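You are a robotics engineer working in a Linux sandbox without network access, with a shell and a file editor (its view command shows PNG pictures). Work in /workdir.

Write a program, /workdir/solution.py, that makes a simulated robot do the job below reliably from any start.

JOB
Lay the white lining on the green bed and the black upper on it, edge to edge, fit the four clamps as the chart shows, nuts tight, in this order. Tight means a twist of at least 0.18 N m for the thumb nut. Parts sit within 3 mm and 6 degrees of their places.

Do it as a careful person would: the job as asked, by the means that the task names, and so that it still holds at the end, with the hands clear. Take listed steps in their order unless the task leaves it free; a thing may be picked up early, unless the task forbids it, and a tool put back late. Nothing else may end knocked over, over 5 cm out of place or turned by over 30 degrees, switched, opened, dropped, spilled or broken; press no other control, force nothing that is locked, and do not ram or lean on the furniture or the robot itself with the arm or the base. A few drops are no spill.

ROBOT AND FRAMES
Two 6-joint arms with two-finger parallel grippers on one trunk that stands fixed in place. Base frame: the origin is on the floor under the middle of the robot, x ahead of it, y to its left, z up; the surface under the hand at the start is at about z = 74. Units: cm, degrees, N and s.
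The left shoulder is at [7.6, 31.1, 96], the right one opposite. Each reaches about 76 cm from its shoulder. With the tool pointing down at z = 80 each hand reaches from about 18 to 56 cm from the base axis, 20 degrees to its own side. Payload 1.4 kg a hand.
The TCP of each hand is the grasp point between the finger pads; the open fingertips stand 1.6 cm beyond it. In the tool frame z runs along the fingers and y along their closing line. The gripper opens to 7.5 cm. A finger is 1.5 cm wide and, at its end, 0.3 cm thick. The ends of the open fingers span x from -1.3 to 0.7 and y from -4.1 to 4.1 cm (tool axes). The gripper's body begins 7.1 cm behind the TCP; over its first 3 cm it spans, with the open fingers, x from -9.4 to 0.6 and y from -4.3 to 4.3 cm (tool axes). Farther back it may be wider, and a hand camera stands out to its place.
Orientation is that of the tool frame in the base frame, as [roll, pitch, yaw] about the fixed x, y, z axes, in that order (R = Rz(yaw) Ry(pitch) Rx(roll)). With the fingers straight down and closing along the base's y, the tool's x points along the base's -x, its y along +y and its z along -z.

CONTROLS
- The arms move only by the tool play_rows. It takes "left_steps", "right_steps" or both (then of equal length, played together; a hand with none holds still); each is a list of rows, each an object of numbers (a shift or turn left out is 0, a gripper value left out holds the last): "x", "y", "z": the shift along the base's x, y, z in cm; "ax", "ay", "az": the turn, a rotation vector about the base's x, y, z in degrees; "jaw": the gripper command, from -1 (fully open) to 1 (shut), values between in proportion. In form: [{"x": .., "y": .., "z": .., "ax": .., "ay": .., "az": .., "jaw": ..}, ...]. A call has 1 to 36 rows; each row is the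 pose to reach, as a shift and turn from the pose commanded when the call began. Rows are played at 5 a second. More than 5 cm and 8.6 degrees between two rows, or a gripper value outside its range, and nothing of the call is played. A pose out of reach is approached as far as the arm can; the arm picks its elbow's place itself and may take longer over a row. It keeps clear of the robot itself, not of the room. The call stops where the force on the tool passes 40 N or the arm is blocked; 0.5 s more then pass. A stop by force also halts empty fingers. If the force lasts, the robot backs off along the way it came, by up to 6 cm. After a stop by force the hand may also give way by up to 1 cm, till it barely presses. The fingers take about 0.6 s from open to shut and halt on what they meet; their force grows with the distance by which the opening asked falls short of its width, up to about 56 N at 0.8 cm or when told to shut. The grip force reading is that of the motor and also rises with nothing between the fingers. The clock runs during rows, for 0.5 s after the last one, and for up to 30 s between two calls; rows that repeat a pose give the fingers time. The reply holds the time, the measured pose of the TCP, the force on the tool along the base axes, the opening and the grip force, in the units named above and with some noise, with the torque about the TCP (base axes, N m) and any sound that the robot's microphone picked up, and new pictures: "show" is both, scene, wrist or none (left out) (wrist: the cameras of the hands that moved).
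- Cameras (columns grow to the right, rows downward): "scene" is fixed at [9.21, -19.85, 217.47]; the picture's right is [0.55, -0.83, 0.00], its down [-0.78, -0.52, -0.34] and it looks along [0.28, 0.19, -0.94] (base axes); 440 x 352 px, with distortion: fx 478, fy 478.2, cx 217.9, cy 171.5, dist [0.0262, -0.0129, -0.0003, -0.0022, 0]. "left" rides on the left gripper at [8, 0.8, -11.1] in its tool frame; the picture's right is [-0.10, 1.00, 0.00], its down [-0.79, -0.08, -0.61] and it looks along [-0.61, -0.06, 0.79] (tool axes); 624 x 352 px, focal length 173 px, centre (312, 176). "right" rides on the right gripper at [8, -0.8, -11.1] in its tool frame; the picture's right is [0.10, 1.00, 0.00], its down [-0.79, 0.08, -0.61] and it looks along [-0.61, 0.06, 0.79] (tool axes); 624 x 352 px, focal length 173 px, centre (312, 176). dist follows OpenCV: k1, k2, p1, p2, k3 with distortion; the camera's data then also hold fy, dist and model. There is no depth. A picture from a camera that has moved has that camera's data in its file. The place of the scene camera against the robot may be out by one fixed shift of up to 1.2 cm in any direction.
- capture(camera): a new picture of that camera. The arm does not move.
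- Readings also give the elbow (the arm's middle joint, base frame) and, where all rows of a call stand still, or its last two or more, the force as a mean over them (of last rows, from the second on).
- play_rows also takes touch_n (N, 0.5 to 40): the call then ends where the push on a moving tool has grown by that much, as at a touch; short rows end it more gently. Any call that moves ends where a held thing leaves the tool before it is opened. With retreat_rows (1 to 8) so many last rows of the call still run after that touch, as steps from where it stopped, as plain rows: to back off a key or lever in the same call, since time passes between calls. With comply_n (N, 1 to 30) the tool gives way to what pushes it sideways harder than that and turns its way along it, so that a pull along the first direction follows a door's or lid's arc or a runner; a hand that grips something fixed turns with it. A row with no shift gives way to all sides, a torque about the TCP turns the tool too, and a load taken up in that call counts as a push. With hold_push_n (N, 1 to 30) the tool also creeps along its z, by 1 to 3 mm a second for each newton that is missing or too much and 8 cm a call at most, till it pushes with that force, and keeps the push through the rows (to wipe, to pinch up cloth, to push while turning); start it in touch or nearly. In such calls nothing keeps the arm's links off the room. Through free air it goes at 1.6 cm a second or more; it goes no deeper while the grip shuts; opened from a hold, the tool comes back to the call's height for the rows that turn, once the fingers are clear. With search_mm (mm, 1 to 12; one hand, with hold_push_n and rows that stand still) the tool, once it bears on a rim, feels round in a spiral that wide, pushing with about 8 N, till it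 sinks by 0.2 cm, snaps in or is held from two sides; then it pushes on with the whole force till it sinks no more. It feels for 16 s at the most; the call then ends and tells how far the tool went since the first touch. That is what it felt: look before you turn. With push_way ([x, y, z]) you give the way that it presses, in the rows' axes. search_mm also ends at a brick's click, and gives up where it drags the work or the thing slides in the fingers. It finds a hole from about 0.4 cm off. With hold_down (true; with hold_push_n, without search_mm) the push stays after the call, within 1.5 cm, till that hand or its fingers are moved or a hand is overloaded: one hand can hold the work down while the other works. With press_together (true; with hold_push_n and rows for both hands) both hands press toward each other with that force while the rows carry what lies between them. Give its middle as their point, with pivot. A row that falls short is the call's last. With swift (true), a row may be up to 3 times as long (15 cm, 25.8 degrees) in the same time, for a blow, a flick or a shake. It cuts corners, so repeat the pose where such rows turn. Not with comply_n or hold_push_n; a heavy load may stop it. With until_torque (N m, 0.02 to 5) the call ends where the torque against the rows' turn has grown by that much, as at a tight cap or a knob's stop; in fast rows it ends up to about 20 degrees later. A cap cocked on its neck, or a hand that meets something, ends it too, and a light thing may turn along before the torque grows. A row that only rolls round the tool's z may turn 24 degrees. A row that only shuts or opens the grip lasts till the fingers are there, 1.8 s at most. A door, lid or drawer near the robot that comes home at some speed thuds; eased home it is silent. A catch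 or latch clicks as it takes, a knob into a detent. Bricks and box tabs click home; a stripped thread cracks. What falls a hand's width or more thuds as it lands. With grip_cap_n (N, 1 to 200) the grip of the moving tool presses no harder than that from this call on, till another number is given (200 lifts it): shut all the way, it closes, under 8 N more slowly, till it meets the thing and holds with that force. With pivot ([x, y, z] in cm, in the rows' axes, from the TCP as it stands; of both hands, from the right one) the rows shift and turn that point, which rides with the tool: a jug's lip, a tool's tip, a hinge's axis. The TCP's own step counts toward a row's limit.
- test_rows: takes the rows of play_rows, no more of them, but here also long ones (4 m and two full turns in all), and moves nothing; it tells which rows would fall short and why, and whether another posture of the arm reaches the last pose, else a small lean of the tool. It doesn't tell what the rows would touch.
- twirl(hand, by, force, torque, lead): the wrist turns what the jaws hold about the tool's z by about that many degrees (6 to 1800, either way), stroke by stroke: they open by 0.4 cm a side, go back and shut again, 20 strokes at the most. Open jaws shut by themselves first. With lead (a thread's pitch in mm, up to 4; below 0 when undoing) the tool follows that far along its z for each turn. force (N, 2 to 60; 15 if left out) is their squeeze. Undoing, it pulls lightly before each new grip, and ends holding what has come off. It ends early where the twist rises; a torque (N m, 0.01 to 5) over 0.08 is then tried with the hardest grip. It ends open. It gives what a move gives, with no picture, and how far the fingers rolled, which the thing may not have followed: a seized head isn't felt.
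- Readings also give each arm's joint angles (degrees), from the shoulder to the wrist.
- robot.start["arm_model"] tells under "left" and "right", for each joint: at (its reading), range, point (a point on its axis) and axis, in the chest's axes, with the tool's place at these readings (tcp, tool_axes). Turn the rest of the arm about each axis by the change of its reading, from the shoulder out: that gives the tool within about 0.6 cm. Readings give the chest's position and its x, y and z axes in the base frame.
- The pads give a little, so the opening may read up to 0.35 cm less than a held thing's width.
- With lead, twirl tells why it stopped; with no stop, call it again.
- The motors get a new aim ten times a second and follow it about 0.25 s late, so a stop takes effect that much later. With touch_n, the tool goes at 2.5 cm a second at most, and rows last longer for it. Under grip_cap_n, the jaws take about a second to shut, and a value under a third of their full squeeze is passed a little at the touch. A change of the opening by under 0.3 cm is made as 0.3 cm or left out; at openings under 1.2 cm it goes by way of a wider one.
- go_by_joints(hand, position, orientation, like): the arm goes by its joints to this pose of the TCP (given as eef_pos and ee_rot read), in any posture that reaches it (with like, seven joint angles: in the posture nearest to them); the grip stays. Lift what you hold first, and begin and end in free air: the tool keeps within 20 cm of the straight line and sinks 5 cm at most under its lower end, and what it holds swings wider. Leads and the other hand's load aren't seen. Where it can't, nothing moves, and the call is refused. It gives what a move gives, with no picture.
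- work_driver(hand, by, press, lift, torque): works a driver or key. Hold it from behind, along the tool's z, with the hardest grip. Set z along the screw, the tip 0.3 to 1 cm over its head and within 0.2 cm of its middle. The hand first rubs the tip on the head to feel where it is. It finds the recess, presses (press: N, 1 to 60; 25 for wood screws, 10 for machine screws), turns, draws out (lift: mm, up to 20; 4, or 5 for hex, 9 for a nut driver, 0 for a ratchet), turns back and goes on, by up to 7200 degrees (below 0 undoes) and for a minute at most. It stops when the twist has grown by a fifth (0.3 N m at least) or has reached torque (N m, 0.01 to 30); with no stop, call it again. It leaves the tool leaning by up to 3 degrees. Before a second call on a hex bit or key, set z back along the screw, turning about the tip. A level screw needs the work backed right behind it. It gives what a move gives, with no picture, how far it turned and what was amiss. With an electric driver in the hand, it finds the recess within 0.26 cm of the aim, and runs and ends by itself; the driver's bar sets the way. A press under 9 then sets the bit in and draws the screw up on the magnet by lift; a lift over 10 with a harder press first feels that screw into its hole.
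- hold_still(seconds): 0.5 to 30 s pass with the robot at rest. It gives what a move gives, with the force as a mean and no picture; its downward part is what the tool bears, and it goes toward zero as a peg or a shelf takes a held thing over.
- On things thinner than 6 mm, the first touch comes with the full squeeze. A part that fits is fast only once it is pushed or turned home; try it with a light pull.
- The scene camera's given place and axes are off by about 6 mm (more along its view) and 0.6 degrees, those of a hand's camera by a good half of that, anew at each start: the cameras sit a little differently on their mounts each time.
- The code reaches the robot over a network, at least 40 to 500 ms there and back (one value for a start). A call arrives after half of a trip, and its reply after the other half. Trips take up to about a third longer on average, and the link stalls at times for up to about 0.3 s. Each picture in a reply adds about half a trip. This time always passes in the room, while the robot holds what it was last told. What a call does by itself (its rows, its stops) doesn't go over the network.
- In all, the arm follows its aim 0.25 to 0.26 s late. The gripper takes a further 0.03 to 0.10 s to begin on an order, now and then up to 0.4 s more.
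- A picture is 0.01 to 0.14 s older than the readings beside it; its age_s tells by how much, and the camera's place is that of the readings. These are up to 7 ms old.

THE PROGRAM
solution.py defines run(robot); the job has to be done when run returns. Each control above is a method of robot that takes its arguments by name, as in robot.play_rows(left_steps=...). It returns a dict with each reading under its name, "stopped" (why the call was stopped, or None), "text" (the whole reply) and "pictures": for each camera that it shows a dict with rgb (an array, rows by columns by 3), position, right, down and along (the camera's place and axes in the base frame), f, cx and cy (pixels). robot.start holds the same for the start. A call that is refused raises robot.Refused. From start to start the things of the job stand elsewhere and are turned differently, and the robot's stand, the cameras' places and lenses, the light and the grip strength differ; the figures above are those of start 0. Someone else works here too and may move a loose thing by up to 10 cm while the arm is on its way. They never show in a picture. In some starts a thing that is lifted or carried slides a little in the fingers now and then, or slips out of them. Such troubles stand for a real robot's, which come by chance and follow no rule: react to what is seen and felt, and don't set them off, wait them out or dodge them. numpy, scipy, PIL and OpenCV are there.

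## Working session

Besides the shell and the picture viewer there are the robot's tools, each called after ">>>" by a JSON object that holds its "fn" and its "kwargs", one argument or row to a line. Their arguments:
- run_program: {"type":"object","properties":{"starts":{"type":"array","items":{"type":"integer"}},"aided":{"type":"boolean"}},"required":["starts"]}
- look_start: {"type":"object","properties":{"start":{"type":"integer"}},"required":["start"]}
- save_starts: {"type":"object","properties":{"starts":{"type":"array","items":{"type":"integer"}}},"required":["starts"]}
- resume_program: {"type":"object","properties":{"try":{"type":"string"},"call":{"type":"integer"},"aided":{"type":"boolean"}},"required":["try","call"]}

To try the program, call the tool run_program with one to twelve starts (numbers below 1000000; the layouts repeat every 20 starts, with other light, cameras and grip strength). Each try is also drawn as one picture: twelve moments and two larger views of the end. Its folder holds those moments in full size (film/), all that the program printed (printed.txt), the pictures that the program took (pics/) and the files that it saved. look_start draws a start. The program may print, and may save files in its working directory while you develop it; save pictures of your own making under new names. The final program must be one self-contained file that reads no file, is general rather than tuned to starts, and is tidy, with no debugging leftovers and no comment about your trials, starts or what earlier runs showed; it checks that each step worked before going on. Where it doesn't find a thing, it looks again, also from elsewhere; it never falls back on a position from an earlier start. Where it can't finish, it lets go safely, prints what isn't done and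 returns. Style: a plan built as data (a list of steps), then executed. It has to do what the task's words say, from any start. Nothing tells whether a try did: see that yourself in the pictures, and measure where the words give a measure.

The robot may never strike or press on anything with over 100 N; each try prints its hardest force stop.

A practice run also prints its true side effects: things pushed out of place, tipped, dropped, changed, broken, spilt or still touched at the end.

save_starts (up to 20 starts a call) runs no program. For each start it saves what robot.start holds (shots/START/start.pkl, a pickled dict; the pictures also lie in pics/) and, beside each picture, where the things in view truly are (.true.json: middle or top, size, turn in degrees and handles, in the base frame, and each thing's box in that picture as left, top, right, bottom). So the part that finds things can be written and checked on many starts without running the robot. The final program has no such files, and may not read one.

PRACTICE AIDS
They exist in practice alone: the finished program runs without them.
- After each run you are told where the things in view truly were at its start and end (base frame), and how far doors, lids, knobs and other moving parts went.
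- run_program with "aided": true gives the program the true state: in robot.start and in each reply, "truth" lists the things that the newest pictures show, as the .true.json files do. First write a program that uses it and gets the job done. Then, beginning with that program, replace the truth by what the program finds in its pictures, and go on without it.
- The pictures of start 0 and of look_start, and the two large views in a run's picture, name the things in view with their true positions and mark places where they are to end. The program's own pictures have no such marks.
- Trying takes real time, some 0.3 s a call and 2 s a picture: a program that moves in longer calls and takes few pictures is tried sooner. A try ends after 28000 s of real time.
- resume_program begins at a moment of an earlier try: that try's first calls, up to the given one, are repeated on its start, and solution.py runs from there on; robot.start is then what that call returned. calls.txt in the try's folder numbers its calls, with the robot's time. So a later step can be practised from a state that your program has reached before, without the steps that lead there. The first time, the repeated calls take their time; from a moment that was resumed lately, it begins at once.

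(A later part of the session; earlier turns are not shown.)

```bash
cd /workdir; cat src/70_parts.py src/75_fitter.py
```

```text
# ---------------------------------------------------------------- ways to move a clamp or a nut

HOVER = 3.5
TURNS = np.array([flat_pose([0, 0, yaw], 0) for yaw in np.arange(0, 360, 15) * DEG])
# Where a part may be set down to be taken anew, in the pallet's frame.
REST_PLACES = [(x, side * y) for side in (1, -1)
               for x, y in ((-3.3, 12.2), (-6, 21.5), (5, 22), (-3, 29), (6, 31))]
SHORTEST_STROKE, LONGEST_STROKE = 60 * DEG, 210 * DEG
RELAY_COST = 8.0


class Grasp:
    """The tool's pose in a part's frame, with the fingertips on the floor beside the part.

    With a skew, the hand comes in turned by that much and the part swings round as it shuts.
    Only an exact grasp is good for setting the part on its stud.
    """

    def __init__(self, width, yaw, pitch, x=0.0, skew=0, exact=False):
        tool = tool_pose([0, 0, 0], yaw * DEG, pitch * DEG) @ pose([0, 0, -0.85])
        tool = shifted(tool, -UP * apply(tool, FINGER)[:, 2].min())
        self.tool, self.before = (flat_pose([x, 0, angle], 0) @ tool for angle in (0, skew * DEG))
        self.width, self.exact = width, exact
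        self.gap = min(width + 2.3 + abs(skew) / 15, FULL_GAP)
        self.cost = ((pitch / 28) ** 2 + max(pitch - 48, 0) / 2 + (skew / 25) ** 2
                     + 2 * (width > 5))


PITCHES = (-20, -10, 0, 8, 15, 22, 30, 37, 44, 50, 55)
GRASPS = {
    NUT: [Grasp(NUT.width, 0, pitch, exact=0 <= pitch <= 15) for pitch in PITCHES],
    CLAMP: [Grasp(CLAMP.width, yaw, pitch, -0.8, skew, exact=pitch <= 30 and not skew)
            for yaw in (0, 180) for pitch in PITCHES for skew in (0, -15, 15, -30, 30)
            if pitch >= 30 or not skew]
    + [Grasp(6.2, yaw, pitch, -0.1) for yaw in (-90, 90) for pitch in PITCHES],
}


class Move:
    """A part, the arm and the grasp to take it with, and where it rests if not on its stud."""

    def __init__(self, cost, arm, part, frame, grasp, rest):
        self.cost, self.arm, self.part, self.frame = cost, arm, part, frame
        self.grasp, self.rest = grasp, rest


class Planner:
    """Weighs the ways to bring a part to a stud: at once, or set down and taken anew."""

    def __init__(self, bench, kind, index):
        self.bench, self.kind, self.index, self.grasps = bench, kind, index, GRASPS[kind]
        self.hands = np.array([hand_points(grasp.gap) for grasp in self.grasps])

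    def costs(self, arm, frames, taking, part=None):
        """What each grasp costs on a part in each of the frames, to take it or to set it down."""
        tools = frames[:, None] @ [grasp.before if taking else grasp.tool for grasp in self.grasps]
        costs = np.maximum(arm.strain(tools), arm.strain(pose(HOVER * UP) @ tools))
        rows, columns = np.nonzero(np.isfinite(costs))
        room = self.bench.clearance(tools[rows, columns], self.hands[columns], part,
                                    frames[rows, 2, 3])
        costs[rows, columns] += np.where(room > 0.5, 2 * np.maximum(1.5 - room, 0), np.inf)
        return costs + [grasp.cost * taking for grasp in self.grasps]

    def allows(self, arm, grasp, frame, part):
        return np.isfinite(self.costs(arm, frame[None], True, part)[0, self.grasps.index(grasp)])

    def stroke(self, arm, tool):
        """The yaws of the nut between which the arm can turn it with this grasp, greater first."""
        seat = self.bench.seat(self.index, STUD_TOP_Z)
        yaws = arm.bearing(seat[:3, 3]) + np.arange(110, -111, -5) * DEG
        tools = np.array([flat_pose([*seat[:2, 3], yaw], seat[2, 3]) for yaw in yaws]) @ tool
        good = (arm.strain(tools) < 0.9) & arm.reaches(pose(2 * UP) @ tools)
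        labels = ndimage.label(good)[0]
        run = yaws[labels == np.bincount(labels, good).argmax()]
        return (run[0], max(run[-1], run[0] - LONGEST_STROKE)) if good.any() else (0, 0)

    def seat_costs(self, arm):
        """What it costs with each grasp to set the part on its stud."""
        if self.kind is CLAMP:
            costs = 2 * self.costs(arm, self.bench.seat(self.index, PLATE_Z)[None], False)[0]
        else:
            strokes = np.array([np.subtract(*self.stroke(arm, grasp.tool))
                                for grasp in self.grasps])
            costs = np.where(strokes >= SHORTEST_STROKE,
                             12 * (LONGEST_STROKE / np.maximum(strokes, DEG) - 1), np.inf)
        return costs + [grasp.cost if grasp.exact else np.inf for grasp in self.grasps]

    def rests(self):
        """The frames in which a part can rest, and for each arm what each grasp costs there.

        That includes the cost of taking it on from there, by a second rest if need be.
        """
        places = apply(self.bench.pallet, at_height(REST_PLACES, 0))
        frames = np.array([pose([*place[:2], self.bench.floor(place)]) @ TURNS for place in places])
        frames = frames.reshape(-1, 4, 4)
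        room = self.bench.clearance(frames, self.kind.corners, None, frames[:, 2, 3])
        crowding = np.where(room > 0.7, np.maximum(2 - room, 0), np.inf)[:, None]
        arms = self.bench.arms
        taking = {arm: self.costs(arm, frames, True) for arm in arms}
        setting = {arm: self.costs(arm, frames, False) + crowding for arm in arms}
        ahead = seat = {arm: self.seat_costs(arm) for arm in arms}
        for _ in range(2):
            onward = np.min([(taking[arm] + ahead[arm]).min(1) for arm in arms], 0)
            if self.kind is NUT:
                onward = onward.reshape(len(places), -1).min(1).repeat(len(TURNS))
            costs = {arm: RELAY_COST + setting[arm] + onward[:, None] for arm in arms}
            ahead = {arm: np.minimum(seat[arm], costs[arm].min(0)) for arm in arms}
        return frames, costs

    def best_move(self):
        """The cheapest next move of any known part; None if there is none."""
        rests, rest_costs = self.rests()
        moves = []
        for arm in self.bench.arms:
            ahead = np.vstack([self.seat_costs(arm), rest_costs[arm]])
            for part in self.bench.loose:
                if part.kind is self.kind:
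                    frames = part.frame @ (TURNS if self.kind is NUT else TURNS[:1])
                    costs = self.costs(arm, frames, True, part) + ahead.min(0)
                    turned, grasp = np.unravel_index(costs.argmin(), costs.shape)
                    rest = ahead[:, grasp].argmin()
                    far = np.linalg.norm((part.position - self.bench.pallet[:3, 3])[:2]) / 30
                    moves.append(Move(costs.min() + far + 2 * (not part.sure), arm, part,
                                      frames[turned], self.grasps[grasp],
                                      rests[rest - 1] if rest else None))
        return min((move for move in moves if np.isfinite(move.cost)),
                   key=lambda move: move.cost, default=None)

    def best_rest(self, arm, grasp):
        rests, costs = self.rests()
        costs = costs[arm][:, self.grasps.index(grasp)]
        if not np.isfinite(costs.min()):
            raise Trouble("there is no room to set the %s down" % self.kind.name)
        return rests[costs.argmin()]


# ---------------------------------------------------------------- fitting a clamp or a nut

MOVES, SEARCHES, OFFERS, STROKES = 24, 6, 4, 45
FULL_GRIP = 200
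RUNNING_GAP, FREE_GAP = NUT.width - 0.55, NUT.width + 1.5
TIGHT = 0.18


class Fitter:
    """Takes a clamp or a nut off the table and fits it on one stud."""

    def __init__(self, bench, kind, index):
        self.bench, self.rig, self.kind, self.index = bench, bench.rig, kind, index
        self.planner = Planner(bench, kind, index)
        self.arm = self.grasp = self.held = None

    @property
    def holds(self):
        return abs(self.arm.gap - self.grasp.width) < 0.45

    @property
    def height(self):
        """How high the foot of the held part is."""
        return (self.arm.tool @ self.held)[2, 3]

    def find_again(self, move):
        """Goes over the part and looks. Its frame for the grasp, or None if it isn't as planned."""
        arm, part, frame = self.arm, move.part, move.frame
        for height in (HOVER,) if part.sure else (10, HOVER):
            tool = frame @ self.grasp.before
            back = unit((arm.points[0] - tool[:3, 3]) * [1, 1, 0]) * (height - HOVER) / 2
            self.bench.travel(arm, arm.eased(shifted(tool, height * UP + back)),
                              gap=self.grasp.gap, show="wrist")
            view = self.bench.look(arm)
            self.bench.notice(view)
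            part = next((other for other in self.bench.loose
                         if other.kind is self.kind and other.is_at(frame[:3, 3], 2.5)), None)
            if part is None or not part.sure and height == HOVER:
                self.bench.forget(frame[:3, 3])
                return None
            seen = Part(view, self.kind, part.frame, flat_spread(1, 0.2), (6, 4, 3, 2))
            step = difference(seen.frame, frame) * [1, 1, 1, 0, 0, self.kind is CLAMP]
            frame = nudged(frame, step)
            if (abs(step[5]) > 25 * DEG or seen.match < 0.5 and height == HOVER
                    or not self.planner.allows(arm, self.grasp, frame, part)):
                return None
        self.bench.loose.remove(part)
        return arm.tool @ inverse(view.tool) @ frame

    def see_held(self, view):
        """The held part's pose in the tool frame as the view shows it; None if it is askew."""
        world = view.camera
        view.camera = self.grasp.tool @ view.mount
        spread = np.array([0.7, 0.1, 0.01, 0, 0, 2 * DEG * (self.kind is CLAMP)])
        part = max((Part(view, self.kind, pose([x, 0, 0]), spread, (6, 4, 3, 2, 2))
                    for x in (0, -0.5, 0.5)), key=lambda part: part.match)
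        view.camera = world
        if part.match > 0.55:
            return inverse(self.grasp.tool) @ part.frame

    def take(self, move):
        """Picks the part up, fingertips on the floor, so that its height in the hand is known."""
        self.arm, self.grasp = arm, grasp = move.arm, move.grasp
        frame = self.find_again(move)
        if frame is None:
            return False
        tool = frame @ grasp.before
        self.rig.go(arm, shifted(tool, HOVER * UP), shifted(tool, 2.1 * UP), stride=1.5)
        self.rig.trim(arm, shifted(tool, 2.1 * UP), within=0.15, tries=2)
        self.rig.press(arm, tool, 1.5, stride=0.9)
        self.rig.stay(arm, hold=1, gap=0, grip_cap_n=FULL_GRIP,
                      show="wrist" if move.rest is None else "none")
        if not self.holds:
            self.let_go(grasp.gap)
            self.look_round()
            return False
        self.held = self.see_held(self.rig.view(arm)) if move.rest is None else None
        self.bench.held[arm] = self.kind, inverse(grasp.tool)
        self.rig.go(arm, shifted(frame @ grasp.tool, HOVER * UP), stride=1.5)
        return True

    def let_go(self, gap):
        self.bench.held.pop(self.arm, None)
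        self.rig.relax(self.arm, gap=gap)
        self.rig.go(self.arm, shifted(self.arm.tool, HOVER * UP), stride=1.2, show="wrist")

    def look_round(self):
        self.bench.notice(self.bench.look(self.arm))

    def set_down(self, rest):
        tool = rest @ self.grasp.tool
        self.bench.travel(self.arm, shifted(tool, HOVER * UP))
        if self.holds:
            self.rig.press(self.arm, tool, 1.0, stride=0.9)
            self.let_go(self.grasp.gap)
            self.look_round()

    def offer(self, yaw):
        """Holds the part just over its stud; gives its frame there, or None if it has slid."""
        arm = self.arm
        goal = flat_pose([*self.bench.seat(self.index, 0)[:2, 3], yaw], STUD_TOP_Z + 0.6)
        tool = goal @ inverse(self.held)
        if np.linalg.norm(difference(tool, arm.tool)[:3]) > HOVER:
            self.bench.travel(arm, shifted(tool, 1.4 * UP))
        else:
            self.rig.go(arm, shifted(tool, 1.4 * UP), stride=1.2)
        self.rig.go(arm, tool, stride=0.5, hold=2, show="wrist")
        view = self.rig.view(arm)
        held = self.see_held(view) if self.holds else None
        if held is None or np.linalg.norm(difference(held, self.held)[:3]) > 0.15:
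            return None
        self.held = held
        view.hide(apply(held, self.kind.corners), view.mount)
        self.bench.look(arm, view)
        goal = arm.tool @ inverse(view.tool) @ goal
        self.rig.trim(arm, goal, held, within=0.05)
        return goal

    def lower(self, z, force):
        """Lowers the part straight down to this height, and tells whether it got there."""
        self.rig.press(self.arm, shifted(self.arm.tool, (z - self.height) * UP), force, 0.4)
        return self.height < z + 0.3

    def feel_for_stud(self):
        rows = {self.arm.side + "_steps": [{}, {}]}
        self.rig.read(self.rig.robot.play_rows(hold_push_n=6, search_mm=4, push_way=[0, 0, -1],
                                               **rows), [self.arm])
        self.arm.follow_push(6)

    def twist(self, angle, stride=7 * DEG, **options):
        """Turns the held part about its stud, with the push as it is."""
        arm = self.arm
        axis = flat_pose([*(arm.tool @ self.held)[:2, 3], 0], 0)
        tools = [axis @ flat_pose([0, 0, part], 0) @ inverse(axis) @ arm.tool
                 for part in np.linspace(0, angle, 2 + int(abs(angle) / stride))[1:]]
        return self.rig.go(arm, *tools, pressing=True, **options)

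    def set_clamp(self):
        """Sets the clamp over its stud and its pin, down onto the plate."""
        for _ in range(OFFERS):
            if self.offer(place_of(self.bench.seat(self.index, 0))[2]) is None:
                return False
            if not self.lower(STUD_TOP_Z - 0.4, 1.5):
                self.feel_for_stud()
            for angle in np.array([0, 3, -6, 9, -12]) * DEG:
                if self.height > STUD_TOP_Z - 0.2:
                    break
                if angle:
                    self.twist(angle)
                if self.lower(PLATE_Z, 3):
                    self.let_go(CLAMP.width + 1.5)
                    return True
            self.rig.relax(self.arm)
            self.rig.go(self.arm, shifted(self.arm.tool, (STUD_TOP_Z + 1 - self.height) * UP))
        return False

    def start_nut(self, yaw):
        """Turns the nut onto the thread, till a light pull doesn't lift it."""
        for attempt in range(OFFERS):
            if self.offer(yaw) is None:
                return False
            self.lower(STUD_TOP_Z, 2)
            if attempt:
                self.feel_for_stud()
            self.twist(-min(np.subtract(*self.stroke), 110 * DEG))
            before = self.height
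            self.rig.go(self.arm, shifted(self.arm.tool, 1.1 * UP), stride=0.5, pressing=True,
                        hold=2)
            if self.holds and self.height < before + 0.5:
                return True
            self.rig.go(self.arm, shifted(self.arm.tool, UP))
            self.twist(min(np.subtract(*self.stroke), 110 * DEG))
        return False

    def swing(self, axis, yaw, gap, **options):
        """Sets the fingers to this gap, and swings the hand round the stud to this yaw."""
        arm = self.arm
        now = place_of(arm.tool @ self.held)[2]
        now = np.mean(self.stroke) + wrapped(now - np.mean(self.stroke))
        yaws = np.linspace(now, yaw, 2 + int(abs(yaw - now) / (20 * DEG)))[1:]
        tools = [axis @ flat_pose([0, 0, part], 0) @ inverse(self.held) for part in yaws]
        aims, runs = self.rig.route(arm, tools, 3.5, swift=True)
        arrived = self.rig.play({arm: [arm.aim] + aims}, gap=gap, swift=True, **options)
        if arrived and gap > NUT.width:
            arm.infer_aim(runs)
        return arrived

    def tighten(self, axis):
        """Turns the nut on in small steps with the full grip; tells whether it got tight."""
        first, last = self.stroke
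        self.swing(axis, min(first, (first + last) / 2 + 50 * DEG), FREE_GAP)
        self.rig.stay(self.arm, hold=1, gap=0)
        firm = 0
        for _ in range(int(min(first - last, 110 * DEG) / (7 * DEG))):
            self.twist(-6 * DEG, hold=2)
            firm += self.arm.moment[2] > 1.8 * TIGHT
            if self.arm.moment[2] > 2.7 * TIGHT or firm == 5:
                return True
        return False

    def screw_nut(self):
        """Starts the nut, runs it down stroke by stroke, and tightens it."""
        self.stroke = first, last = self.planner.stroke(self.arm, self.grasp.tool)
        if not self.start_nut(first):
            return False
        self.bench.held.pop(self.arm)
        axis = pose([*(self.arm.tool @ self.held)[:2, 3], STUD_TOP_Z])
        self.rig.relax(self.arm)
        for _ in range(STROKES):
            self.swing(axis, first, FREE_GAP)
            ran = self.swing(axis, last, RUNNING_GAP, until_torque=0.2)
            if not ran or self.arm.moment[2] > 1.5 * TIGHT:
                self.rig.relax(self.arm)
                if self.tighten(axis):
                    self.let_go(FREE_GAP)
                    return True
        self.let_go(FREE_GAP)
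        raise Trouble("a nut doesn't get tight")

    def run(self):
        searches = 0
        for _ in range(MOVES):
            move = self.planner.best_move()
            if move is None:
                if searches == SEARCHES:
                    raise Trouble("no %s is in sight and in reach" % self.kind.name)
                self.bench.search(searches)
                searches += 1
            elif self.take(move):
                if self.held is not None and (self.set_clamp() if self.kind is CLAMP
                                              else self.screw_nut()):
                    self.bench.fitted.append((self.kind, self.index))
                    return
                if self.holds:
                    self.set_down(self.planner.best_rest(self.arm, self.grasp)
                                  if move.rest is None else move.rest)
                if self.bench.held.pop(self.arm, None):
                    self.bench.search(1)
        raise Trouble("the %s doesn't go on its stud" % self.kind.name)
```

```bash
cd /workdir; cat src/60_cloth.py; cat dev/harness.py dev/xc.py dev/xp.py dev/x9.py dev/x12.py dev/x15.py dev/cl.sh
```

```text
# ---------------------------------------------------------------- the cloths

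PINCH_GAP = 4.0
PINCH_GRIP = 20
PINCH_PUSHES = (6, 7, 8, 6, 9, 5, 10)
LAYS = 8
SMOOTHING_PUSH, SLIDING_PUSH = 3.5, 1.5
HEEL_X, THROAT_X = CLOTH[:, 0].max(), CLOTH[-1, 0]
USUAL_TWIST = -3 * DEG
BED_VIEWS = [(1, 1, 86, -15, 0), (2, 4, 88, -45, 0)]


def splayed(angle):
    """The cloth's outline with each wing turned outward about the throat, its middle kept."""
    x, y = (CLOTH - [THROAT_X, 0]).T
    return CLOTH + angle * np.column_stack([5.5 - np.abs(y), np.sign(y) * x])


def fit_cloth(view, cloth, frame, on_bed, from_x=-6):
    """The cloth's pose near this one, from its edges behind from_x; None if they aren't there."""
    check = green_beside(1) if on_bed and cloth is LINING else None

    def fitted(start, splay, reaches):
        outline = flat_outline(splayed(splay * DEG), 0.4, cloth.thickness,
                               lambda points: points[:, 0] > from_x)
        body = Body(start, outline, cloth.on_bed if on_bed else cloth.on_table,
                    flat_spread(3, 0.2), check=check)
        fit(view, [body], reaches, move_camera=False)
        return body

    best = max((fitted(frame @ pose([*start, cloth.thickness]), 0.7, (10, 7, 4, 3))
                for start in [(0, 0), *1.5 * circle(1, 6)]), key=lambda body: body.closeness)
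    best = max((fitted(best.frame, splay, (4, 3, 2.5)) for splay in np.arange(-1.2, 3.7, 0.4)),
               key=lambda body: body.closeness)
    if best.closeness > max(20, 0 if check else 0.35 * best.in_view):
        return flat_pose(place_of(best.frame), frame[2, 3])


def cloth_miss(frame, goal):
    """How far the cloth's outline lies from where it would at the goal, at the most."""
    outline = at_height(CLOTH, 0)
    return np.linalg.norm((apply(frame, outline) - apply(goal, outline))[:, :2], axis=1).max()


def lies_at(frame, goal, within):
    """Whether the cloth's middle is this near its goal, and no edge is twice as far off."""
    return np.hypot(*difference(goal, frame)[:2]) < within and cloth_miss(frame, goal) < 2 * within


class Layer:
    """Lays a cloth on the bed. Pinched across the toe it hangs flat, and goes down heel first."""

    def __init__(self, bench, cloth):
        self.bench, self.rig, self.cloth = bench, bench.rig, cloth
        self.goal = bench.pallet @ pose(UP * (BED_Z + LINING.thickness * len(bench.laid)))
        self.arm = self.yaw = self.pinch_x = self.pinch_y = None

    def hand(self, frame, x, z, tilt=0.0, y=0.0, twist=0.0):
        """The tool with its fingertips over this point of a cloth, swung toward the heel."""
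        tips = nudged(tool_pose([x, y, z], self.yaw), [0, 0, 0, 0, -tilt * DEG, 0])
        return frame @ nudged(tips, [0, 0, 0, 0, 0, twist]) @ inverse(FINGERTIPS)

    def seek(self, view, middle, reach):
        view.hide(apply(self.bench.pallet, prism(PLATE, TABLE_Z, BED_Z)))
        place = find_flat(view, view.tint(self.cloth.on_table), CLOTH, TABLE_Z, middle, reach)
        if place is not None:
            return fit_cloth(view, self.cloth, flat_pose(place, TABLE_Z), False)

    def find(self):
        """Finds the cloth on the table."""
        for lookout in LOOKOUTS:
            self.bench.travel_both({arm: stance(arm, *lookout) for arm in self.bench.arms},
                                   gap=FULL_GAP, show="wrist")
            for arm in self.bench.arms:
                frame = self.seek(self.bench.look(arm), [38, arm.sign * 30], 30)
                if frame is not None:
                    return frame
        raise Trouble("the %s isn't in sight" % self.cloth.name)

    def choose_pinch(self, frame):
        """Sets the arm, the way that it faces, and the pinch as near the toe as it reaches."""
        for self.pinch_x in np.arange(-6, -3.9, 0.25):
            for self.arm in sorted(self.bench.arms, key=lambda arm: arm.radius(frame[:3, 3])):
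                for self.yaw in np.array([-90, 90]) * DEG * self.arm.sign:
                    poses = np.array([self.hand(frame, self.pinch_x, z) for z in (0, 3)])
                    if self.arm.reaches(poses, PINCH_GAP).all():
                        return
        raise Trouble("the %s is out of reach" % self.cloth.name)

    def approach(self):
        """Brings a hand over the cloth's toe; gives the cloth's pose as it is seen from there."""
        frame = self.find()
        for _ in range(5):
            self.choose_pinch(frame)
            self.bench.travel(self.arm, self.hand(frame, self.pinch_x + 2, 6),
                              gap=PINCH_GAP, show="wrist")
            view = self.bench.look(self.arm)
            seen = fit_cloth(view, self.cloth, frame, False)
            if seen is not None and cloth_miss(seen, frame) < 2:
                self.choose_pinch(seen)
                return seen
            frame = self.seek(view, frame[:2, 3], 14)
            if frame is None:
                frame = self.find()
        raise Trouble("the %s doesn't keep its place" % self.cloth.name)

    @property
    def holds(self):
        return 0.15 < self.arm.gap < 1.0

    def pinch(self, frame, push):
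        """Pinches up a fold across the toe, and peels the cloth off till it hangs."""
        arm, x = self.arm, self.pinch_x
        self.rig.go(arm, self.hand(frame, x, 3), self.hand(frame, x, 0.6), gap=PINCH_GAP)
        self.rig.stay(arm, hold=7, hold_push_n=push)
        self.pinch_y = (inverse(frame) @ arm.tool @ FINGERTIPS)[1, 3]
        self.rig.stay(arm, hold=1, hold_push_n=push, gap=0, grip_cap_n=PINCH_GRIP)
        if self.holds:
            self.rig.go(arm, self.hand(frame, x, 2), self.hand(frame, x + 1, 4, 5), stride=1.5)
        if not self.holds:
            self.rig.relax(arm)
            self.let_go(PINCH_GAP)
            return False
        self.rig.go(arm, self.hand(frame, x + 5, 10, 20), self.drawn(frame, np.zeros(3), 0))
        return True

    @property
    def fold_x(self):
        return self.pinch_x + PINCH_GAP / 2

    def drawn(self, frame, correction, stage):
        """The tool at a stage of laying the cloth, from hanging free (0) to lying (the last).

        The correction shifts the whole way along the cloth and across it, and twists the hand.
        """
        fold, length = self.fold_x, HEEL_X - self.fold_x
        x, z, tilt = [(HEEL_X - 0.3, length + 2.5, 35), (HEEL_X - 0.3, length + 1.2, 35),
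                      (HEEL_X - 0.3, length - 1, 35), (6, length - 4, 32), (1.5, length - 6, 30),
                      (fold + 0.7, 3.5, 25)][stage]
        along, across, twist = correction
        return self.arm.eased(self.hand(frame, x + along, z, tilt, self.pinch_y + across, twist))

    def draw_down(self, goal, correction):
        """Sets the heel down and draws the cloth over the bed; gives the pose of its heel half."""
        stages = [self.drawn(goal, correction, stage) for stage in range(1, 6)]
        self.rig.go(self.arm, stages[0], hold=2)
        self.rig.trim(self.arm, stages[0] @ FINGERTIPS, FINGERTIPS, within=0.12, tries=1, hold=2)
        self.rig.go(self.arm, *stages[1:], stride=1.2, show="wrist")
        view = self.bench.look(self.arm, covered=True)
        return fit_cloth(view, self.cloth, self.goal, True, from_x=-2)

    def put_down(self):
        """Lays the hanging cloth and takes it up again till it comes down in its place."""
        goal = self.goal @ pose([-self.cloth.spring, 0, 0])
        for layer in self.bench.laid:
            goal = nudged(goal, difference(layer, self.goal) * [0.5, 0.5, 0, 0, 0, 0.5])
        correction = np.array([0, 0, -USUAL_TWIST])
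        self.rig.go(self.arm, self.drawn(goal, correction, 0))
        for attempt in range(LAYS):
            seen = self.draw_down(goal, correction)
            allowed = self.cloth.allowed_miss + 0.03 * attempt
            if (not self.holds or attempt == LAYS - 1
                    or seen is not None and cloth_miss(seen, goal) < allowed):
                break
            self.rig.go(self.arm, *(self.drawn(goal, correction, stage) for stage in (4, 3, 2)),
                        stride=2.5)
            if seen is not None:
                miss = place_of(inverse(goal) @ seen)
                correction -= miss * (0.9 if attempt < 2 else 0.6)
        self.let_go(1.5)

    def let_go(self, gap):
        self.rig.stay(self.arm, hold=2, gap=gap)
        self.rig.go(self.arm, shifted(self.arm.tool, 3 * UP), stride=1.0)

    def inspect(self):
        """The pose of the cloth on the bed, seen from above."""
        for view in BED_VIEWS:
            self.bench.travel(self.arm, self.arm.eased(self.bench.pallet @ stance(self.arm, *view)),
                              gap=FULL_GAP, show="wrist")
            frame = fit_cloth(self.bench.look(self.arm, covered=True), self.cloth, self.goal, True)
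            if frame is not None:
                return frame
        raise Trouble("the %s doesn't lie flat on the bed" % self.cloth.name)

    def press(self, frame, x, gap, push):
        """Presses the fingertips on the laid cloth, one on each side of its middle line."""
        arm = self.arm
        for pitch in np.arange(0, 41, 5) * DEG:
            tool = frame @ tool_pose([x, 0, self.cloth.thickness], 0, pitch) @ inverse(FINGERTIPS)
            if arm.reaches(np.array([shifted(tool, z * UP) for z in (-2, 3)]), FULL_GAP).all():
                break
        self.bench.travel(arm, shifted(tool, 3 * UP), gap=gap)
        self.rig.go(arm, shifted(tool, 0.8 * UP))
        self.rig.trim(arm, tool, within=0.15, tries=2)
        self.rig.press(arm, tool, push)

    def lift_off(self):
        self.rig.relax(self.arm)
        tool = self.arm.tool
        self.rig.go(self.arm, shifted(tool, 0.6 * UP), shifted(tool, 3 * UP), stride=1.0)

    def smooth(self, frame):
        """Strokes out the ridge that the pinch leaves along the toe."""
        for x, gap in ((-4.5, 6.2), (-6.5, 6.5)):
            self.press(frame, x, gap, SMOOTHING_PUSH)
            self.rig.open_slowly(self.arm, FULL_GAP, 4)
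            self.lift_off()

    def slide(self, frame, goal):
        """Slides the cloths on the bed under the fingertips, till the top one lies at the goal."""
        self.press(frame, 1, FULL_GAP, SLIDING_PUSH)
        for _ in range(5):
            view = self.bench.look(self.arm, covered=True, pressing=True)
            frame = fit_cloth(view, self.cloth, frame, True)
            if frame is None:
                break
            step = difference(goal, frame)
            step *= np.abs(step) > [0.09, 0.09, 1, 1, 1, 0.9 * DEG]
            if not step.any():
                break
            tips = nudged(frame, 0.75 * step) @ inverse(frame) @ self.arm.tool @ FINGERTIPS
            self.rig.trim(self.arm, tips, FINGERTIPS, LEVEL_WRIST, within=0.06, tries=7)
        self.lift_off()

    def settle(self):
        """Slides what lies on the bed till its layers are about their place; notes where."""
        frame = self.inspect()
        below = [inverse(frame) @ layer for layer in self.bench.laid]
        goal = self.goal
        for offset in below:
            goal = goal @ flat_pose(-place_of(offset) / 2, 0)
        for _ in range(3):
            if lies_at(frame, goal, 0.15):
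                break
            self.slide(frame, goal)
            frame = self.inspect()
        self.bench.laid = [frame @ offset for offset in below] + [frame]

    def run(self):
        for push in PINCH_PUSHES:
            if self.pinch(self.approach(), push):
                break
        else:
            raise Trouble("the %s can't be pinched up" % self.cloth.name)
        self.put_down()
        if self.cloth is LINING:
            self.smooth(self.inspect())
        self.settle()
        if not all(lies_at(layer, self.goal, 0.3) for layer in self.bench.laid):
            print("The %s may be more than 3 mm from its place." % self.cloth.name)


# ================================================================ development harness
import pickle, time, traceback, io
np.set_printoptions(precision=2,suppress=True,linewidth=220)
def out(*a):
    with open('out.txt','a') as f: print(*a,file=f)
class Logged:
    def __init__(s,robot,base=0):
        s._r=robot;s.n=base;s.start=robot.start;s.Refused=robot.Refused;s.t0=time.time();s.last=robot.start;s.truth=robot.start.get('truth',[]);s.calls=[]
    def __getattr__(s,name):
        f=getattr(s._r,name)
        def g(**kw):
            r=f(**kw);s.n+=1
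            if 'time_s' in r: s.last=r
            if r.get('truth') and r.get('pictures'): s.truth=r['truth']
            extra=[l[:260] for l in r['text'].split('\n') if l and not l.startswith(('left_','right_','time_s','chest','left joints','right joints','pictures','left picture','right picture'))]
            if extra or r.get('stopped'): out('   !',s.n,name,r.get('stopped'),extra)
            if 'time_s' in r: open('calls2.txt','a').write('%d %.1f %s L %.2f %.0f R %.2f %.0f\n'%(s.n,r['time_s'],name,r['left_finger_gap'],r['left_grip_force'],r['right_finger_gap'],r['right_grip_force']))
            return r
        return g
class Pk(pickle.Pickler):
    def persistent_id(s,o):
        if isinstance(o,Logged): return 'ROBOT'
        if isinstance(o,(type,Kind,Cloth)) or callable(o):
            for k,v in globals().items():
                if v is o: return k
class Upk(pickle.Unpickler):
    def persistent_load(s,k): return G['robot'] if k=='ROBOT' else globals()[k]
G={'views':[]}
def stamp(): r=G['robot'];return '%d t%.0f w%.0f'%(r.n,r.last['time_s'],time.time()-r.t0)
def snap(**kw):
    b=G['bench'];reply=b.rig.reply;b.rig.reply=None
    with open('snap%d.pkl'%G['robot'].n,'wb') as f: Pk(f).dump(dict(bench=b,P=G['P'],**kw))
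    b.rig.reply=reply;out('SNAP',stamp(),{k:v for k,v in kw.items() if k=='step'})
def say(arm,tag='',*more):
    T=arm.tool;Q=inverse(G['bench'].pallet)@T if G['bench'].pallet is not None else T
    out(stamp(),tag,arm.side[0],Q[:3,3],'yaw %.1f tilt'%(yaw_of(Q)/DEG),Q[:2,2]/DEG,'F',arm.force,'M',arm.moment,'gap',arm.gap,arm.grip,*more)
def truths(name): return [t for t in G['robot'].truth if name in t['name']]
def to_world(frame): return G['bench'].pallet@inverse(flat_pose(G['P'],0))@frame
def true_frame(t): return to_world(flat_pose([*t['centre'][:2],t['yaw']*DEG+np.pi],t['centre'][2]-t['size'][2]/2)@pose([0.1*('clamp' in t['name']),0,0]))
def true_part(kind,near):
    ts=truths('finger clamp' if kind is CLAMP else 'thumb nut')
    if ts: return min(ts,key=lambda t:np.linalg.norm(true_frame(t)[:3,3]-near))
OWN=np.array([(9.3,-10.9),(9.3,10.9),(-8.8,4.8),(-8.8,-4.8)])
def cloth_truth():
    for t in truths('junior'):
        c=np.array(t['own_corners'])
        if abs(t['centre'][1]-G['P'][1])<15: out('      TRUE',t['name'][7:],(c[:,:2]-G['P'][:2]-OWN).round(1).tolist(),c[:,2],'top',t['top_z'],'open',t['lies_open'],'c',(np.array(t['centre'][:2])-G['P'][:2]-[1,0]).round(1))
def true_place(name):
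    c=np.array(truths(name)[0]['own_corners'])[:,:2];m=OWN.mean(0);s=(OWN-m).T@(c-c.mean(0))
    yaw=np.arctan2(s[0,1]-s[1,0],s[0,0]+s[1,1]);return to_world(flat_pose(np.r_[c.mean(0)-turn([0,0,yaw])[:2,:2]@m,yaw],0))
def brief(step): return '%s %s'%(step[:3].round(2),(step[3:]/DEG).round(1))
_look=Bench.look
def look(self,arm,view=None,*a,**kw):
    view=view or self.rig.view(arm);C0=view.camera;cov=view.covariance;n=len(arm.sightings)
    v=_look(self,arm,view,*a,**kw)
    say(arm,'look','| cam moved',brief(difference(v.camera,C0)),'used' if len(arm.sightings)>n else 'UNUSED')
    G["robot"].truth=G["robot"].truth
    G['views'].append(dict(n=G['robot'].n,side=arm.side,pic=dict(rgb=v.rgb.astype(np.uint8),f=v.focal,cx=v.centre[0],cy=v.centre[1]),prior=C0,cov=cov,cam=v.camera,mount=v.mount,gap=arm.gap,truth=G['robot'].truth,P=G['P'],pallet=self.pallet,joints=arm.joints,play=arm.play,errors=arm.errors))
    return v
Bench.look=look
def setup(robot):
    if robot.start['time_s']>1:
        tr_,call=open('/workdir/dev/resume.txt').read().split()[:2]
        G['robot']=Logged(robot,int(call))
        st=Upk(open('/workdir/runs/%s/snap%s.pkl'%(tr_,call),'rb')).load()
        G['bench'],G['P']=st['bench'],st['P'];G['bench'].rig.reply=robot.start
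        return st
    G['robot']=Logged(robot);G['bench']=Bench(Rig(G['robot']));G['P']=np.zeros(3)
    for t in robot.start.get('truth',[]):
        if 'lining' in t['name']: G['P']=np.array([t['centre'][0]+2.5,t['centre'][1]-31.48,0])
        if 'upper' in t['name']: G['P']=np.array([t['centre'][0]+2.5,t['centre'][1]+31.52,0])
    return {}
def run(robot):
    st=setup(robot)
    try: experiment(G['bench'],st)
    except Exception: out(traceback.format_exc()[-1500:])
    out('END',stamp())
    pickle.dump(G['views'],open('views.pkl','wb'))
def rel(frame,goal):
    if frame is None: return 'NONE'
    e=place_of(inverse(goal)@frame);return '(%.2f %.2f %.1f) miss %.2f'%(e[0],e[1],e[2]/DEG,cloth_miss(frame,goal))
def peek(b,a,tag):
    b.rig.stay(a,show='wrist');say(a,tag);cloth_truth()
def spread(b,a,shift,g0,g1,n,**o):
    aims=[shifted(a.aim,np.array(shift)*(k+1)/n) for k in range(n)]
    rows=[row_to(x,a.aim,g0+(g1-g0)*(k+1)/n) for k,x in enumerate(aims)]
    a.aim=aims[-1];b.rig.read(b.rig.robot.play_rows(**{a.side+'_steps':rows+rows[-1:]},**o))
import os
def variant(first):
    return max(int(d[:3]) for d in os.listdir('/workdir/runs') if d[:3].isdigit() and os.path.exists('/workdir/runs/'+d+'/film.png'))+1-first
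_fc=fit_cloth
def fit_cloth(view,cloth,frame,on_bed,*a,**kw):
    f=_fc(view,cloth,frame,on_bed,*a,**kw)
    if on_bed: out('      seen',cloth.name,rel(f,G['bench'].pallet));cloth_truth()
    return f
_stay=Rig.stay
def stay(self,arm,**o):
    r=_stay(self,arm,**o)
    if 'hold_push_n' in o: say(arm,'push',o,'aim below %.2f'%(arm.read_pose[2,3]-arm.aim[2,3]))
    return r
Rig.stay=stay
def gname(g):
    t=g.tool;return 'y%.0fp%.0f%s'%(yaw_of(t)/DEG,np.arcsin(t[:2,2]@[np.cos(yaw_of(t)),np.sin(yaw_of(t))])/DEG,'' if np.allclose(g.tool,g.before) else 's%.0f'%(wrapped(yaw_of(g.before)-yaw_of(t))/DEG))
def pal(p): return apply(inverse(G['bench'].pallet),p)
def part_truth(kind,frame,tag):
    t=true_part(kind,frame[:3,3])
    if t is None: out('      ',tag,'no truth');return
    f=true_frame(t);e=difference(frame,f)
    out('      ',tag,'est-true',e[:3],'yaw %.1f'%(e[5]/DEG) if kind is CLAMP else '','true at',pal(f[:3,3]),'tilt',t.get('tilt'))
def wrap(cls,name,after,before=None):
    f=getattr(cls,name)
    def g(self,*a,**kw):
        if before: before(self,*a,**kw)
        r=f(self,*a,**kw);after(self,r,*a,**kw);return r
    setattr(cls,name,g)
def _move(self,m):
    out(stamp(),'PLAN',self.kind.name,self.index,'known',[(p.kind.name[0],*pal(p.position)[:2].round(),'S' if p.sure else '?') for p in self.bench.loose].__repr__().replace('np.float64','').replace('(','').replace('.0)','').replace("'",'').replace(',',''))
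    if m: out('    MOVE',m.arm.side[0],gname(m.grasp),pal(m.frame[:3,3])[:2],'->','seat' if m.rest is None else pal(m.rest[:3,3])[:2],'cost %.1f'%m.cost)
wrap(Planner,'best_move',_move)
wrap(Fitter,'find_again',lambda s,r,m:out(stamp(),'NOT AS PLANNED') if r is None else part_truth(s.kind,r,'found'))
def _held(s,r,view):
    out(stamp(),'HELD',None if r is None else brief(difference(s.grasp.tool@r,np.eye(4))),'gap',s.arm.gap,'z %.2f'%(s.arm.tool@(inverse(s.grasp.tool) if r is None else r))[2,3])
    if r is not None: part_truth(s.kind,s.arm.tool@r,'held')
    G['views'].append(dict(n=G['robot'].n,held=True,kind=s.kind.name,grasp=s.grasp.tool,side=s.arm.side,pic=dict(rgb=view.rgb.astype(np.uint8),f=view.focal,cx=view.centre[0],cy=view.centre[1]),cov=view.covariance,cam=view.camera,mount=view.mount,gap=s.arm.gap,truth=G['robot'].truth,P=G['P'],pallet=s.bench.pallet))
wrap(Fitter,'see_held',_held)
def where(s,tag):
    e=difference(s.arm.tool@s.held,s.bench.seat(s.index,PLATE_Z))
    out(stamp(),tag,e[:3],'yaw %.1f'%(e[5]/DEG) if s.kind is CLAMP else 'yaw %.0f'%(place_of(s.arm.tool@s.held)[2]/DEG),'F',s.arm.force,'Mz',s.arm.moment[2],'gap',s.arm.gap,s.arm.grip)
wrap(Fitter,'take',lambda s,r,m:out(stamp(),'TAKE',r,s.arm.gap))
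wrap(Fitter,'offer',lambda s,r,*a:out(stamp(),'SLID') if r is None else where(s,'offer goal %s'%difference(r,s.bench.seat(s.index,0))[:2]))
wrap(Fitter,'lower',lambda s,r,*a:where(s,'lower %s'%r))
wrap(Fitter,'feel_for_stud',lambda s,r:where(s,'felt'))
wrap(Fitter,'twist',lambda s,r,a,*b,**k:where(s,'twist %.0f'%(a/DEG)))
wrap(Fitter,'start_nut',lambda s,r,*a:where(s,'STARTED %s'%r))
wrap(Fitter,'swing',lambda s,r,*a,**k:where(s,'swing %s'%r) if a[2]<3 or not r else None)
def _done(s,r):
    out(stamp(),'FITTED',s.kind.name,s.index);part_truth(s.kind,s.bench.seat(s.index,PLATE_Z+1.6*(s.kind is NUT)),'seat');cloth_truth()
wrap(Fitter,'run',_done)
ORDER=[(k,i) for k in (CLAMP,NUT) for i in (2,3,0,1)]
def parts(b,first=0,last=8):
    if not b.fitted: b.search(0)
    for k,i in ORDER[first:last]:
        if (k,i) not in b.fitted:
            Fitter(b,k,i).run();snap()
def experiment(b,st):
    b.find_pallet();b.find_chart()
    for a in b.arms: b.calibrate(a)
    snap()
    for c in (LINING,UPPER):
        Layer(b,c).run();out('DONE',c.name);cloth_truth();snap()
def experiment(b,st):
    for a in b.arms: a.lose_aim(b.rig.reply) if False else None
    b.laid=[b.pallet,b.pallet]
    parts(b)
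def experiment(b,st):
    rig=b.rig;f,goal=st['f'],st['goal']
    a=f.arm;top=shifted(goal,(STUD_TOP_Z-goal[2,3])*UP);rng=np.random.default_rng(0)
    def P(): return (inverse(top)@a.tool@f.held)[:3,3]
    for k in range(16):
        t=np.r_[np.array([0.45,0.1])+rng.normal(size=2)*0.1*(k>5),0]
        rig.tap(a,top@pose(t),f.held);out('tap',t[:2],'err',P()-t,'q',a.joints/DEG,'lag',a.lag/DEG,'F',a.force[2])
    bias=np.zeros(3)
    for k in range(20):
        t=np.r_[np.array([0.03,-0.15])+rng.normal(size=2)*0.1,0]
        rig.tap(a,top@pose(t-bias),f.held);out('tap',t[:2],'at',P(),'IN' if P()[2]<-0.2 else '')
        if P()[2]<-0.2: rig.go(a,shifted(a.tool,1.2*UP),stride=0.6)
        else: bias[:2]+=0.5*(P()-t)[:2]
#!/bin/bash
# compact cloth log of a run; T=1 shows truth lines
awk -v T=${T:-0} '/look/{t=$1" "$2; next} /seen/{printf "%s %s\n",t,$0; keep=0; next} /DONE/{keep=1;print;next} /SNAP/{next} /TRUE/{sub(/\[7[0-9.]+ .*top/," top");if(T||keep)print; next} /capture/{next} /push [lr]/{if($0~/gap.: 0/){match($0,/gap [0-9.]+ [0-9.]+/);g=substr($0,RSTART,RLENGTH);match($0,/push_n.: [0-9]+/);print $1,"PINCH",$5,g,substr($0,RSTART+9,RLENGTH-9)};next} {print}' $1/out.txt | cut -c1-${W:-170} | sed 's/  */ /g'
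```

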